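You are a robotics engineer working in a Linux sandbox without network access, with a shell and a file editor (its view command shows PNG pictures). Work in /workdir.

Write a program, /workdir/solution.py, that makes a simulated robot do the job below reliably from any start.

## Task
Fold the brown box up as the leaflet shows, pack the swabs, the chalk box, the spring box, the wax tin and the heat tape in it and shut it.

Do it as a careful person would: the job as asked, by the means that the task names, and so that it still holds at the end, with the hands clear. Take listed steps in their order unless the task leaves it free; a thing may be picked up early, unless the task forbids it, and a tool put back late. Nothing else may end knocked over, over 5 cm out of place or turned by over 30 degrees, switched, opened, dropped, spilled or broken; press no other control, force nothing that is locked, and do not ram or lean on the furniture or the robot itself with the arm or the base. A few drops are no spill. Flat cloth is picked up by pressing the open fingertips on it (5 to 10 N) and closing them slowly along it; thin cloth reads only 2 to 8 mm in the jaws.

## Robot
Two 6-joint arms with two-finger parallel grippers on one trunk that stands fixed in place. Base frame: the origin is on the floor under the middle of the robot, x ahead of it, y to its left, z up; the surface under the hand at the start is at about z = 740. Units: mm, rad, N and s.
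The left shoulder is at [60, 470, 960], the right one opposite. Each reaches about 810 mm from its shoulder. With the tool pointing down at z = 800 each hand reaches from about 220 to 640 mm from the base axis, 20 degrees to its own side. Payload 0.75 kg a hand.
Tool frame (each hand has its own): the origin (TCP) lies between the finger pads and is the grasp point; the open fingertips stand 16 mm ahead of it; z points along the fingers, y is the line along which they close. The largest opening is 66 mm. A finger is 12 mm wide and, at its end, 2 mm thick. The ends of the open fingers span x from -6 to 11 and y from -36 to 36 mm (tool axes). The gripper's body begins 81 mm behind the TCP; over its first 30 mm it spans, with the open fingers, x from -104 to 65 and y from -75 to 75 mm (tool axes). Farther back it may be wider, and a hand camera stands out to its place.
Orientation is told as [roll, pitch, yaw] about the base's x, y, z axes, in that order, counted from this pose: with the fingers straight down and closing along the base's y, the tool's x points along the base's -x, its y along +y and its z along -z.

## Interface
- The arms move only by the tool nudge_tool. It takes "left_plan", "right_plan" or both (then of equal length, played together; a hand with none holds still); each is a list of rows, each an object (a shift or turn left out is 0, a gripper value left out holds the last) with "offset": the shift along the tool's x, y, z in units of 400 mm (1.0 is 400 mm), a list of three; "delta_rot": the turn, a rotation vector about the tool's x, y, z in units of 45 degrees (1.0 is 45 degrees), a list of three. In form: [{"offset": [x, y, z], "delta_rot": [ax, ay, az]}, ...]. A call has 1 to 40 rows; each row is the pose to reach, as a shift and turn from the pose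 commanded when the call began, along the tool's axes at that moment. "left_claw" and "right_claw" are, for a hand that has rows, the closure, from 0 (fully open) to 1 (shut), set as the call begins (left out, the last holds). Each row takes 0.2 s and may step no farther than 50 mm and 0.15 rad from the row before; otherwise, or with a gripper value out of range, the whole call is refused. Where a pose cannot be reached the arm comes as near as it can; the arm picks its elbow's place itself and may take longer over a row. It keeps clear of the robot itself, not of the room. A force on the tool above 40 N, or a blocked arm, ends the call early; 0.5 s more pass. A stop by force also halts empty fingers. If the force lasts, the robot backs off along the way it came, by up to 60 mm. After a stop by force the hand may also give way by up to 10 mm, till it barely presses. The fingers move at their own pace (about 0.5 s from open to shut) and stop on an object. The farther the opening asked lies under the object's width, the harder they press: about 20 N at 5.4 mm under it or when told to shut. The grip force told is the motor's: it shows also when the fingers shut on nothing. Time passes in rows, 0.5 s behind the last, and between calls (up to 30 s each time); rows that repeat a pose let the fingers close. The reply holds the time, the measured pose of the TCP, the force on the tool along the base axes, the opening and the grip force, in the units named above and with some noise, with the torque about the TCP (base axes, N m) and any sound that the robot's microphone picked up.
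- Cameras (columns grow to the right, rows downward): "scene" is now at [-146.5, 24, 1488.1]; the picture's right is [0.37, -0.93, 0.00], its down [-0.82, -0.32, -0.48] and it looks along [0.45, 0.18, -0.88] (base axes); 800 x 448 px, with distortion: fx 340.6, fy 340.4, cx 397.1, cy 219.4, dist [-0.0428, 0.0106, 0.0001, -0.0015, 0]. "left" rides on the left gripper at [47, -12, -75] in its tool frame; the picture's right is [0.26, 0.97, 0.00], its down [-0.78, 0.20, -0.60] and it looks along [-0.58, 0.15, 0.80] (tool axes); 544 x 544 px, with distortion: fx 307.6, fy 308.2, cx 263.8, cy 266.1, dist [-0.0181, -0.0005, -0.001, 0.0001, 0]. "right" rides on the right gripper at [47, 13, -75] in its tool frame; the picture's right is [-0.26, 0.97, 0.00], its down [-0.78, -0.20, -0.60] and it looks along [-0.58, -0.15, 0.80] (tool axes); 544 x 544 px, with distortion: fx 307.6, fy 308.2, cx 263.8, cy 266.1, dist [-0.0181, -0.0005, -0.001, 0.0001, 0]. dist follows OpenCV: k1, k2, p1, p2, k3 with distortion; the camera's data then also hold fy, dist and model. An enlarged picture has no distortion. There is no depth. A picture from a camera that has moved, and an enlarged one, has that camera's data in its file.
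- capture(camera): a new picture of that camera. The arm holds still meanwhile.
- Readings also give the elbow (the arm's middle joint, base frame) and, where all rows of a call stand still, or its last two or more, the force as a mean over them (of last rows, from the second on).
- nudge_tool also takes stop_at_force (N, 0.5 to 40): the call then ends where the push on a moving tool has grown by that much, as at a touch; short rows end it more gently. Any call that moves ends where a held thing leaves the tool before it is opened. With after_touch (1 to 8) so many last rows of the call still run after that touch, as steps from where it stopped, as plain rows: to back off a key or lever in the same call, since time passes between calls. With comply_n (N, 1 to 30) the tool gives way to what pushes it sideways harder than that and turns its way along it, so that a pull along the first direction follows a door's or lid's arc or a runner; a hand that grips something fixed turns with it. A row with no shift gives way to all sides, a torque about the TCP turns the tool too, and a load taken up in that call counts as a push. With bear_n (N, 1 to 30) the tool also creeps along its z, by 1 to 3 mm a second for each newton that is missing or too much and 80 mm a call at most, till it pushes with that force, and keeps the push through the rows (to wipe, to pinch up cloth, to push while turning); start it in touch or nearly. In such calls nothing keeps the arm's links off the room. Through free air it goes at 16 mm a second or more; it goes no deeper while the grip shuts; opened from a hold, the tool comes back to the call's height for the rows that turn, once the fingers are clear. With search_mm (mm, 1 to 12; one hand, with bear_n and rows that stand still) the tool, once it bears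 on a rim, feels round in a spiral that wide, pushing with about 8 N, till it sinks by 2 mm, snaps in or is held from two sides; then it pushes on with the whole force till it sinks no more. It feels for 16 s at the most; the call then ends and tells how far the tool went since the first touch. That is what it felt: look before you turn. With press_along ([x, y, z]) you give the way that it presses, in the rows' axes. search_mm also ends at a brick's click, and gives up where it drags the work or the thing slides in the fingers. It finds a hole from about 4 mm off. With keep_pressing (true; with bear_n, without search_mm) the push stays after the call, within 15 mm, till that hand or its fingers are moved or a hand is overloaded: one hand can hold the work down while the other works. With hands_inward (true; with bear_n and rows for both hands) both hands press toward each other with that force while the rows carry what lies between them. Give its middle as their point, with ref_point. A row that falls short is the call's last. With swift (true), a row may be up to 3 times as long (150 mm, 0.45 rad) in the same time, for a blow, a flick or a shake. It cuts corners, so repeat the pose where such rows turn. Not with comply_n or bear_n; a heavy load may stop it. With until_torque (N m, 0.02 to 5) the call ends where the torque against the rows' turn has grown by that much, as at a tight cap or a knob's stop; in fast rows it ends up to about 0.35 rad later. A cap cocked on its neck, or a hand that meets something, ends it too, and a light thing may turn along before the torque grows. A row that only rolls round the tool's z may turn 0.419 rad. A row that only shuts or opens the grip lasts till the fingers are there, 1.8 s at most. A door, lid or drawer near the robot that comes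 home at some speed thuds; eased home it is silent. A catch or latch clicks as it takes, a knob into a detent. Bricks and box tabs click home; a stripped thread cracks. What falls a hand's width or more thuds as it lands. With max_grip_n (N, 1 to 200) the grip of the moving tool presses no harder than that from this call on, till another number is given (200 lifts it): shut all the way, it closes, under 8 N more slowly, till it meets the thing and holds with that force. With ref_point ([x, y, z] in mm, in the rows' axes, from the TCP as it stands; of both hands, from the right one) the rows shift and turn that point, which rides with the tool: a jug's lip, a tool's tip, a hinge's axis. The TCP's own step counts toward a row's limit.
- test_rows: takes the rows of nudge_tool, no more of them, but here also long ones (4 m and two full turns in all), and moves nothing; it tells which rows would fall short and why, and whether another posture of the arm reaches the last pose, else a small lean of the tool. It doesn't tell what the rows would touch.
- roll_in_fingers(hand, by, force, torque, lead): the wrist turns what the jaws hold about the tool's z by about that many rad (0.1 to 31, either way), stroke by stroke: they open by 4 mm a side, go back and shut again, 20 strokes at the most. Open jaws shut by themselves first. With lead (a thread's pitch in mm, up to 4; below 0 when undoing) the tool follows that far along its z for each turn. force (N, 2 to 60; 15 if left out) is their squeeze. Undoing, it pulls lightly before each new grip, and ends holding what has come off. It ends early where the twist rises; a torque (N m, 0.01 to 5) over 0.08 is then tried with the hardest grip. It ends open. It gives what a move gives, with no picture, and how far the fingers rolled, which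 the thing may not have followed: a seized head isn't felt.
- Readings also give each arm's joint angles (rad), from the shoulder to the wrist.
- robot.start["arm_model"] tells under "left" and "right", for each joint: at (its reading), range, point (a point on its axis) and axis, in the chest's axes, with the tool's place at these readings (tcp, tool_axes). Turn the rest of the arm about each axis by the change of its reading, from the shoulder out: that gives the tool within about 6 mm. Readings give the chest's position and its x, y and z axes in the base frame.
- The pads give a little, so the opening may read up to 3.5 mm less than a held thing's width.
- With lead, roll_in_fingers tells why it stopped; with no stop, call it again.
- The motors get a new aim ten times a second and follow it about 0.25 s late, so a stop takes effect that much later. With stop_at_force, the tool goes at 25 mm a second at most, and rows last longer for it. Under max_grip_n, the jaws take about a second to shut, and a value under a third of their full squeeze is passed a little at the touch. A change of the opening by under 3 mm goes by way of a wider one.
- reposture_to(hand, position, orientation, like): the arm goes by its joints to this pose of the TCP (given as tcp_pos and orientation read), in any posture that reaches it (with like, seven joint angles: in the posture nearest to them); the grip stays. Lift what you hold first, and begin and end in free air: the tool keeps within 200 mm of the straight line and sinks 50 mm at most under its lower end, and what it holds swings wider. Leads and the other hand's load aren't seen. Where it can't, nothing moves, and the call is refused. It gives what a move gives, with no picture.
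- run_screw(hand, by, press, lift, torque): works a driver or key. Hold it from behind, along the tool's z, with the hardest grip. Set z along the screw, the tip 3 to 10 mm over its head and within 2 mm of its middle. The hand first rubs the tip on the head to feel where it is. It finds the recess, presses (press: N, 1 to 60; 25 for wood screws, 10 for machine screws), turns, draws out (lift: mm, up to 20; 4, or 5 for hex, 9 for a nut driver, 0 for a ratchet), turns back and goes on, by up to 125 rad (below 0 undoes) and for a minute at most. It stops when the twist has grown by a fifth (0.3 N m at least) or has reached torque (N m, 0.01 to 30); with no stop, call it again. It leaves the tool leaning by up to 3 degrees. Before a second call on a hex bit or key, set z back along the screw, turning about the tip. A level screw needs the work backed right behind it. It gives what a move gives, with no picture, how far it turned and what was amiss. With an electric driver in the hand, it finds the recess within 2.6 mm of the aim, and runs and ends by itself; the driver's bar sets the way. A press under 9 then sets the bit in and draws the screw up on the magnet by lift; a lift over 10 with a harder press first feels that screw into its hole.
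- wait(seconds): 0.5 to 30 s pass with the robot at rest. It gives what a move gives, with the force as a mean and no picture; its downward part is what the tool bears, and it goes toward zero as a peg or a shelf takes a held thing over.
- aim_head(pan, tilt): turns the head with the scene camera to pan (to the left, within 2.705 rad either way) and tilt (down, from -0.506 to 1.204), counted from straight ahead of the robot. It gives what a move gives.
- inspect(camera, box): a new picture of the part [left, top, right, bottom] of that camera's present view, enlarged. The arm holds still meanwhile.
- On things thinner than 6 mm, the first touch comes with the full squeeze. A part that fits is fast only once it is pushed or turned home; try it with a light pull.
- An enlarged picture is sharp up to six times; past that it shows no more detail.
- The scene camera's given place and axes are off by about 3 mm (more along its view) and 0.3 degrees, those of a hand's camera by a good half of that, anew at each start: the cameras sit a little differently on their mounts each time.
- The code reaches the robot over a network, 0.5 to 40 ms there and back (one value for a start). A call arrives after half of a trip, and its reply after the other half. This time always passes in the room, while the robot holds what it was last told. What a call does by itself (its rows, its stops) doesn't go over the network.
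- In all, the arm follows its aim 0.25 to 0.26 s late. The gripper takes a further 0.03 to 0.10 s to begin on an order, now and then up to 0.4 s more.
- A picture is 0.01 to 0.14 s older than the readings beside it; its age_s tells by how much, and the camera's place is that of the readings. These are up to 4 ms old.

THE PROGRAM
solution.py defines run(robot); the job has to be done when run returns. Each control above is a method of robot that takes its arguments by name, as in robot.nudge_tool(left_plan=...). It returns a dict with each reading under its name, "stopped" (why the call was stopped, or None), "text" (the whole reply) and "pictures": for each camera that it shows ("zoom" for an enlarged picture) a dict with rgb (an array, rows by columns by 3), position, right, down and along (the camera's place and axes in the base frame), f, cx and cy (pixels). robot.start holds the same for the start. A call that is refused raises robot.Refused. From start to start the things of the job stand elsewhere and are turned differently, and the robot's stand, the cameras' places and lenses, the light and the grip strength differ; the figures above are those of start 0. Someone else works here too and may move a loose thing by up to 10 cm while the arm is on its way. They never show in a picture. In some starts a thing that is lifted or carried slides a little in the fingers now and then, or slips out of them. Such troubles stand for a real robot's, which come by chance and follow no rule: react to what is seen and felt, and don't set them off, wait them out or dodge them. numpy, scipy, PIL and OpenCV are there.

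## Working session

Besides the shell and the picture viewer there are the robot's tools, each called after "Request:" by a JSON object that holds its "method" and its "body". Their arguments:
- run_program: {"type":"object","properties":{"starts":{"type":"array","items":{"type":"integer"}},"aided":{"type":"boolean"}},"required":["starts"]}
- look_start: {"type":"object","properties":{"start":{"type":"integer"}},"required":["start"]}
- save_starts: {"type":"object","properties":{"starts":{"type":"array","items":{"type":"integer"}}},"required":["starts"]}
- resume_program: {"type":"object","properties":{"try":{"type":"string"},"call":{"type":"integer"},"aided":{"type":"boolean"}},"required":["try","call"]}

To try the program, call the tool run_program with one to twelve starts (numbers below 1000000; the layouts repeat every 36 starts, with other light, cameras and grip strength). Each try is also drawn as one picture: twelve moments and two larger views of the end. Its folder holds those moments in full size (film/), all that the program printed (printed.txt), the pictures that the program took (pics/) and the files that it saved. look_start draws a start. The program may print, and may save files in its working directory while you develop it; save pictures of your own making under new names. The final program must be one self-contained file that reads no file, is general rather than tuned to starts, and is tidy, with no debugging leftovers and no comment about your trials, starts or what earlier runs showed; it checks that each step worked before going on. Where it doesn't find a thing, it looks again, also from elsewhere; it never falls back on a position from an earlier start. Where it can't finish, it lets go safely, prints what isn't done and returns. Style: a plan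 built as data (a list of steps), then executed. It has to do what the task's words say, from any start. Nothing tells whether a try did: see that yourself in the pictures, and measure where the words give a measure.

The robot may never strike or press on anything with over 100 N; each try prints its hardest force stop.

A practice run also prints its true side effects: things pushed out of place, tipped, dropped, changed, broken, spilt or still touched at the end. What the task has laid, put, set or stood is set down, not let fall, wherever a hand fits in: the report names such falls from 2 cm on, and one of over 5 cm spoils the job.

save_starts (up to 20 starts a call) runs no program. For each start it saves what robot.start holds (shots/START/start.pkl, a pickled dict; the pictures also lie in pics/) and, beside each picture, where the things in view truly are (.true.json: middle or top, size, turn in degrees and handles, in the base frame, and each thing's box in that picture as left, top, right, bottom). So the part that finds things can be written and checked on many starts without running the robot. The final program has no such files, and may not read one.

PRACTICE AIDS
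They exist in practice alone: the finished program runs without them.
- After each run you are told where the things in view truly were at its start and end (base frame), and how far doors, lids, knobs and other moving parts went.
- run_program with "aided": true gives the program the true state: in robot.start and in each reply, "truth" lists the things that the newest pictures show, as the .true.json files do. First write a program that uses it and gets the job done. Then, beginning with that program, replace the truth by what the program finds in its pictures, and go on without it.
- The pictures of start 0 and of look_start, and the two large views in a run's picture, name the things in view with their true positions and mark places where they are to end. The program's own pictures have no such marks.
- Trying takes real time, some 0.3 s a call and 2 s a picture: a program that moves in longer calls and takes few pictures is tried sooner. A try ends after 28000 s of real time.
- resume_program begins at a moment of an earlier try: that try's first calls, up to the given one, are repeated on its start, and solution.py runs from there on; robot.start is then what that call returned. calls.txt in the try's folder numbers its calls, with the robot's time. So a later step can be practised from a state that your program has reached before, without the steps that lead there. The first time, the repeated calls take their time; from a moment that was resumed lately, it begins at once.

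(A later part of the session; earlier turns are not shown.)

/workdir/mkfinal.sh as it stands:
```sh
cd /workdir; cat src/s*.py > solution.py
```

Request:
{"method": "run_program", "body": {"starts": [110,1005,109,112], "aided": true}}

```text
start 110: the program ran to its end; ended at 277 s after 174 calls; force stops 0; side effects: none; picture: runs/096_start110/film.png
truly, at the start (base frame, mm): brown box middle [438.0, -260.0, 741.0], turned -175.0 degrees; swabs middle [284.0, 151.0, 750.0], turned 89.0 degrees; brown box inside top [438.0, -262.0, 743.0], turned -175.0 degrees; chalk box middle [489.0, 22.0, 749.0], turned 142.0 degrees; spring box middle [616.0, -49.0, 750.0], turned 164.0 degrees; wax tin middle [305.0, 2.0, 750.0], turned -72.0 degrees; heat tape middle [393.0, 1.0, 749.0], turned 23.0 degrees; brown box right side middle [308.0, -271.0, 741.0], turned to 0.0 degrees (shut 90.0, open 0.0); brown box right front ear middle [297.0, -149.0, 741.0], turned to -0.0 degrees (shut 90.0, open 0.0); brown box front wall middle [427.0, -140.0, 741.0], turned to -0.0 degrees (shut 90.0, open 0.0); brown box wall top middle [425.0, -112.0, 741.0], turned to -0.0 degrees (shut 90.0, open 0.0); brown box inner wall middle [422.0, -86.0, 741.0], turned to 0.0 degrees (shut 90.0, open 0.0); brown box right back ear middle [318.0, -391.0, 741.0], turned to 0.0 degrees (shut 90.0, open 0.0); brown box back wall middle [448.0, -380.0, 741.0], turned to -0.0 degrees (shut 90.0, open 0.0); brown box left side middle [568.0, -248.0, 741.0], turned to 0.0 degrees (shut 90.0, open 0.0); brown box left front ear middle [557.0, -126.0, 741.0], turned to -0.0 degrees (shut 90.0, open 0.0)
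truly, at the end (base frame, mm): brown box middle [415.0, -215.0, 742.0], turned 180.0 degrees; swabs middle [284.0, 151.0, 750.0], turned 89.0 degrees; brown box inside top [414.0, -217.0, 743.0], turned 180.0 degrees; chalk box middle [362.0, 215.0, 749.0], turned 140.0 degrees; spring box middle [616.0, -49.0, 750.0], turned 164.0 degrees; wax tin middle [455.0, 226.0, 750.0], turned 1.0 degrees; heat tape middle [415.0, 135.0, 749.0], turned 39.0 degrees; brown box right side middle [304.0, -214.0, 765.0], turned to 80.2 degrees (shut 90.0, open 0.0); brown box right back ear middle [303.0, -335.0, 765.0], turned to -1.3 degrees (shut 90.0, open 0.0); brown box back wall middle [414.0, -336.0, 742.0], turned to -0.2 degrees (shut 90.0, open 0.0); brown box right front ear middle [304.0, -92.0, 765.0], turned to -1.3 degrees (shut 90.0, open 0.0); brown box front wall middle [415.0, -94.0, 742.0], turned to 0.2 degrees (shut 90.0, open 0.0); brown box left side middle [525.0, -216.0, 765.0], turned to 79.8 degrees (shut 90.0, open 0.0); brown box wall top middle [415.0, -67.0, 742.0], turned to -0.0 degrees (shut 90.0, open 0.0); brown box right lid wing middle [292.0, -454.0, 742.0], turned to 0.5 degrees (shut 90.0, open 0.0); brown box left back ear middle [525.0, -336.0, 765.0], turned to -1.1 degrees (shut 90.0, open 0.0)
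truly, parts that move: brown box right side turns from 90 (shut) to 0 (open) degrees: 0 at the start, 0 to 135.9 on the way, 80.2 at the end; brown box right front ear turns from 90 (shut) to 0 (open) degrees: -0 at the start, -2.2 to 1 on the way, -1.3 at the end; brown box front wall turns from 90 (shut) to 0 (open) degrees: -0 at the start, -0 to 1 on the way, 0.2 at the end; brown box wall top turns from 90 (shut) to 0 (open) degrees: -0 at the start, -0 to -0 on the way, -0 at the end; brown box inner wall turns from 90 (shut) to 0 (open) degrees: 0 at the start, 0 to 0 on the way, 0 at the end; brown box right back ear turns from 90 (shut) to 0 (open) degrees: 0 at the start, -2.3 to 0.2 on the way, -1.3 at the end; brown box back wall turns from 90 (shut) to 0 (open) degrees: -0 at the start, -0.8 to 0.2 on the way, -0.2 at the end; brown box left side turns from 90 (shut) to 0 (open) degrees: 0 at the start, 0 to 136.3 on the way, 79.8 at the end
DONE B415,-215,742,0 t0 nS=80 fS=80

start 1005: the program ran to its end; ended at 283 s after 178 calls; force stops 0; side effects: none; picture: runs/096_start1005/film.png
truly, at the start (base frame, mm): brown box middle [350.0, -278.0, 741.0], turned 179.0 degrees; swabs middle [410.0, 120.0, 750.0], turned 141.0 degrees; brown box inside top [350.0, -280.0, 743.0], turned 179.0 degrees; chalk box middle [523.0, 146.0, 749.0], turned -57.0 degrees; spring box middle [485.0, -4.0, 750.0], turned -177.0 degrees; wax tin middle [325.0, -12.0, 750.0], turned 101.0 degrees; heat tape middle [280.0, 134.0, 749.0], turned -117.0 degrees; brown box left side middle [481.0, -279.0, 741.0], turned to 0.0 degrees (shut 90.0, open 0.0); brown box left back ear middle [479.0, -399.0, 741.0], turned to 0.0 degrees (shut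 90.0, open 0.0); brown box left front ear middle [482.0, -157.0, 741.0], turned to -0.0 degrees (shut 90.0, open 0.0); brown box back wall middle [349.0, -399.0, 741.0], turned to -0.0 degrees (shut 90.0, open 0.0); brown box front wall middle [351.0, -157.0, 741.0], turned to -0.0 degrees (shut 90.0, open 0.0); brown box wall top middle [352.0, -130.0, 741.0], turned to -0.0 degrees (shut 90.0, open 0.0); brown box inner wall middle [352.0, -103.0, 741.0], turned to 0.0 degrees (shut 90.0, open 0.0); brown box right side middle [219.0, -277.0, 741.0], turned to 0.0 degrees (shut 90.0, open 0.0); box leaflet middle [739.0, -364.0, 873.0], turned -97.0 degrees
truly, at the end (base frame, mm): brown box middle [408.0, -218.0, 742.0], turned 179.0 degrees; swabs middle [321.0, 199.0, 750.0], turned 134.0 degrees; brown box inside top [408.0, -219.0, 743.0], turned 179.0 degrees; chalk box middle [523.0, 146.0, 749.0], turned -57.0 degrees; spring box middle [415.0, 210.0, 750.0], turned 144.0 degrees; wax tin middle [397.0, 136.0, 750.0], turned 177.0 degrees; heat tape middle [280.0, 134.0, 749.0], turned -117.0 degrees; brown box right side middle [297.0, -217.0, 765.0], turned to 80.6 degrees (shut 90.0, open 0.0); brown box right back ear middle [296.0, -337.0, 765.0], turned to -1.1 degrees (shut 90.0, open 0.0); brown box back wall middle [407.0, -339.0, 742.0], turned to -0.3 degrees (shut 90.0, open 0.0); brown box right front ear middle [298.0, -94.0, 765.0], turned to -1.1 degrees (shut 90.0, open 0.0); brown box front wall middle [409.0, -97.0, 742.0], turned to 0.3 degrees (shut 90.0, open 0.0); brown box left side middle [519.0, -219.0, 765.0], turned to 79.7 degrees (shut 90.0, open 0.0); brown box wall top middle [409.0, -70.0, 742.0], turned to -0.0 degrees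 (shut 90.0, open 0.0); brown box right lid wing middle [285.0, -456.0, 742.0], turned to 0.6 degrees (shut 90.0, open 0.0); brown box left back ear middle [518.0, -339.0, 765.0], turned to -1.2 degrees (shut 90.0, open 0.0)
truly, parts that move: brown box left side turns from 90 (shut) to 0 (open) degrees: 0 at the start, 0 to 136.3 on the way, 79.7 at the end; brown box left back ear turns from 90 (shut) to 0 (open) degrees: 0 at the start, -2.8 to 0.3 on the way, -1.2 at the end; brown box left front ear turns from 90 (shut) to 0 (open) degrees: -0 at the start, -2.6 to 0.2 on the way, -1.2 at the end; brown box back wall turns from 90 (shut) to 0 (open) degrees: -0 at the start, -1.1 to 0.2 on the way, -0.3 at the end; brown box front wall turns from 90 (shut) to 0 (open) degrees: -0 at the start, -0 to 0.8 on the way, 0.3 at the end; brown box wall top turns from 90 (shut) to 0 (open) degrees: -0 at the start, -0 to -0 on the way, -0 at the end; brown box inner wall turns from 90 (shut) to 0 (open) degrees: 0 at the start, 0 to 0 on the way, -0 at the end; brown box right side turns from 90 (shut) to 0 (open) degrees: 0 at the start, 0 to 136.7 on the way, 80.6 at the end
DONE B408,-218,742,-1 t0 nS=81 fS=80

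start 109: the program ran to its end; ended at 255 s after 157 calls; force stops 0; side effects: none; picture: runs/096_start109/film.png
truly, at the start (base frame, mm): brown box middle [411.0, -210.0, 741.0], turned 170.0 degrees; swabs middle [394.0, 64.0, 750.0], turned 95.0 degrees; brown box inside top [411.0, -212.0, 743.0], turned 170.0 degrees; chalk box middle [495.0, 63.0, 749.0], turned -179.0 degrees; spring box middle [440.0, 196.0, 750.0], turned 89.0 degrees; wax tin middle [574.0, 146.0, 750.0], turned -84.0 degrees; heat tape middle [319.0, 127.0, 749.0], turned 47.0 degrees; brown box right side middle [282.0, -188.0, 741.0], turned to 0.0 degrees (shut 90.0, open 0.0); brown box right front ear middle [304.0, -67.0, 741.0], turned to -0.0 degrees (shut 90.0, open 0.0); brown box inner wall middle [442.0, -38.0, 741.0], turned to 0.0 degrees (shut 90.0, open 0.0); brown box front wall middle [432.0, -92.0, 741.0], turned to -0.0 degrees (shut 90.0, open 0.0); brown box wall top middle [437.0, -65.0, 741.0], turned to -0.0 degrees (shut 90.0, open 0.0); brown box right back ear middle [262.0, -306.0, 741.0], turned to 0.0 degrees (shut 90.0, open 0.0); brown box back wall middle [390.0, -329.0, 741.0], turned to -0.0 degrees (shut 90.0, open 0.0); brown box left side middle [540.0, -233.0, 741.0], turned to 0.0 degrees (shut 90.0, open 0.0); brown box left front ear middle [561.0, -113.0, 741.0], turned to -0.0 degrees (shut 90.0, open 0.0)
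truly, at the end (base frame, mm): brown box middle [414.0, -213.0, 742.0], turned -180.0 degrees; swabs middle [310.0, 255.0, 750.0], turned 71.0 degrees; brown box inside top [414.0, -215.0, 743.0], turned -180.0 degrees; chalk box middle [386.0, 264.0, 749.0], turned -114.0 degrees; spring box middle [440.0, 196.0, 750.0], turned 89.0 degrees; wax tin middle [574.0, 146.0, 750.0], turned -84.0 degrees; heat tape middle [319.0, 127.0, 749.0], turned 47.0 degrees; brown box right side middle [303.0, -214.0, 765.0], turned to 80.0 degrees (shut 90.0, open 0.0); brown box right back ear middle [303.0, -334.0, 765.0], turned to -1.3 degrees (shut 90.0, open 0.0); brown box back wall middle [414.0, -334.0, 742.0], turned to -0.2 degrees (shut 90.0, open 0.0); brown box right front ear middle [303.0, -91.0, 765.0], turned to -1.3 degrees (shut 90.0, open 0.0); brown box front wall middle [414.0, -93.0, 742.0], turned to 0.3 degrees (shut 90.0, open 0.0); brown box left side middle [525.0, -213.0, 765.0], turned to 80.1 degrees (shut 90.0, open 0.0); brown box wall top middle [414.0, -65.0, 742.0], turned to -0.0 degrees (shut 90.0, open 0.0); brown box right lid wing middle [294.0, -453.0, 742.0], turned to 0.2 degrees (shut 90.0, open 0.0); brown box lid middle [415.0, -450.0, 741.0], turned to 0.2 degrees (shut 90.0, open 0.0)
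truly, parts that move: brown box right side turns from 90 (shut) to 0 (open) degrees: 0 at the start, 0 to 135.6 on the way, 80 at the end; brown box right front ear turns from 90 (shut) to 0 (open) degrees: -0 at the start, -1.8 to 1.1 on the way, -1.3 at the end; brown box inner wall turns from 90 (shut) to 0 (open) degrees: 0 at the start, 0 to 0 on the way, 0 at the end; brown box front wall turns from 90 (shut) to 0 (open) degrees: -0 at the start, -0 to 1.1 on the way, 0.3 at the end; brown box wall top turns from 90 (shut) to 0 (open) degrees: -0 at the start, -0 to -0 on the way, -0 at the end; brown box right back ear turns from 90 (shut) to 0 (open) degrees: 0 at the start, -1.8 to 0.1 on the way, -1.3 at the end; brown box back wall turns from 90 (shut) to 0 (open) degrees: -0 at the start, -1.1 to 0.2 on the way, -0.2 at the end; brown box left side turns from 90 (shut) to 0 (open) degrees: 0 at the start, 0 to 136.8 on the way, 80.1 at the end
DONE B414,-213,742,0 t0 nS=80 fS=80

start 112: the program ran to its end; ended at 217 s after 139 calls; force stops 0; side effects: none; picture: runs/096_start112/film.png
truly, at the start (base frame, mm): brown box middle [424.0, -106.0, 741.0], turned 162.0 degrees; swabs middle [457.0, 245.0, 750.0], turned 59.0 degrees; brown box inside top [423.0, -108.0, 743.0], turned 162.0 degrees; chalk box middle [617.0, 123.0, 749.0], turned -96.0 degrees; spring box middle [348.0, 215.0, 750.0], turned -102.0 degrees; wax tin middle [503.0, 141.0, 750.0], turned 86.0 degrees; heat tape middle [318.0, 137.0, 749.0], turned 179.0 degrees; brown box right side middle [299.0, -66.0, 741.0], turned to 0.0 degrees (shut 90.0, open 0.0); brown box right front ear middle [338.0, 51.0, 741.0], turned to -0.0 degrees (shut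 90.0, open 0.0); brown box right back ear middle [262.0, -180.0, 741.0], turned to 0.0 degrees (shut 90.0, open 0.0); brown box front wall middle [461.0, 9.0, 741.0], turned to -0.0 degrees (shut 90.0, open 0.0); brown box back wall middle [386.0, -221.0, 741.0], turned to -0.0 degrees (shut 90.0, open 0.0); brown box wall top middle [470.0, 35.0, 741.0], turned to -0.0 degrees (shut 90.0, open 0.0); brown box inner wall middle [478.0, 60.0, 741.0], turned to 0.0 degrees (shut 90.0, open 0.0); brown box left side middle [548.0, -147.0, 741.0], turned to 0.0 degrees (shut 90.0, open 0.0); brown box right lid wing middle [234.0, -296.0, 741.0], turned to 0.0 degrees (shut 90.0, open 0.0)
truly, at the end (base frame, mm): brown box middle [410.0, -215.0, 742.0], turned 179.0 degrees; swabs middle [457.0, 245.0, 750.0], turned 59.0 degrees; brown box inside top [410.0, -217.0, 743.0], turned 179.0 degrees; chalk box middle [617.0, 123.0, 749.0], turned -96.0 degrees; spring box middle [348.0, 215.0, 750.0], turned -102.0 degrees; wax tin middle [503.0, 141.0, 750.0], turned 86.0 degrees; heat tape middle [318.0, 137.0, 749.0], turned 179.0 degrees; brown box right side middle [300.0, -214.0, 765.0], turned to 80.8 degrees (shut 90.0, open 0.0); brown box right back ear middle [298.0, -334.0, 765.0], turned to -1.0 degrees (shut 90.0, open 0.0); brown box back wall middle [409.0, -336.0, 742.0], turned to -0.2 degrees (shut 90.0, open 0.0); brown box right front ear middle [300.0, -92.0, 765.0], turned to -1.0 degrees (shut 90.0, open 0.0); brown box front wall middle [411.0, -94.0, 742.0], turned to 0.2 degrees (shut 90.0, open 0.0); brown box left side middle [521.0, -216.0, 765.0], turned to 80.0 degrees (shut 90.0, open 0.0); brown box wall top middle [411.0, -67.0, 742.0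], turned to 0.0 degrees (shut 90.0, open 0.0); brown box right lid wing middle [287.0, -454.0, 742.0], turned to 0.3 degrees (shut 90.0, open 0.0); brown box lid middle [408.0, -452.0, 741.0], turned to 0.2 degrees (shut 90.0, open 0.0)
truly, parts that move: brown box right side turns from 90 (shut) to 0 (open) degrees: 0 at the start, 0 to 137 on the way, 80.8 at the end; brown box right front ear turns from 90 (shut) to 0 (open) degrees: -0 at the start, -3.7 to 1.2 on the way, -1 at the end; brown box right back ear turns from 90 (shut) to 0 (open) degrees: 0 at the start, -3.8 to 0.2 on the way, -1 at the end; brown box front wall turns from 90 (shut) to 0 (open) degrees: -0 at the start, -0 to 1.1 on the way, 0.2 at the end; brown box back wall turns from 90 (shut) to 0 (open) degrees: -0 at the start, -1.2 to 0.2 on the way, -0.2 at the end; brown box wall top turns from 90 (shut) to 0 (open) degrees: -0 at the start, -0 to 0.1 on the way, 0 at the end; brown box inner wall turns from 90 (shut) to 0 (open) degrees: 0 at the start, 0 to 0 on the way, 0 at the end; brown box left side turns from 90 (shut) to 0 (open) degrees: 0 at the start, 0 to 136.9 on the way, 80 at the end
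DONE B410,-215,742,-1 t0 nS=81 fS=80
```

```bash
cd /workdir; grep -h "grip+10" runs/096*/log.txt | sed -E 's/\[ +/[/g; s/  +/ /g' | cut -d' ' -f6-15 | paste - - - | head -24; grep -h "Could not" runs/096*/log.txt | cut -c1-100
```

```text
[1.1 -0.3 -0.6] z2.4 w 45.6 F [2 0 8]	[-0.7 -0.1 -1.5] z1.5 w 47.1 F [-5 -5 6]	[1.2 0.3 -1.1] z1.9 w 46.8 F [0 0 -6]
[1.5 0.9 0.2] z3.2 w 46.8 F [2 1 -8]	[-0.2 0.5 -1.6] z1.4 w 46.0 F [6 2 5]	[-0.9 0.6 -0.6] z2.4 w 46.0 F [16 6 -6]
[-1.5 -0.5 -0.2] z2.8 w 51.0 F [-4 -4 5]	[0.4 0.1 -0.9] z2.1 w 51.0 F [-4 -3 5]	[-1.5 -0.7 -0.6] z2.4 w 44.7 F [2 1 5]
[-0.6 -0.3 -0.8] z2.2 w 44.4 F [-16 -8 6]	[-0.2 -0.5 -0.9] z2.1 w 47.1 F [-4 -5 6]	[0.4 0.6 1. ] z4.0 w 46.1 F [4 2
[-2. -0. -0.7] z2.3 w 47.8 F [-5 -5 5]	[-1.3 0.6 -2. ] z1.0 w 47.8 F [-5 -4	[1.8 0.2 -0.1] z2.9 w 47.8 F [1 2 -6]
```

```bash
cd /workdir; sh mkfinal.sh; cp solution.py dev/final_v2.py; grep -c "truth\|pickle" solution.py; python -c "import solution" && echo ok
```

```text
0
ok
```

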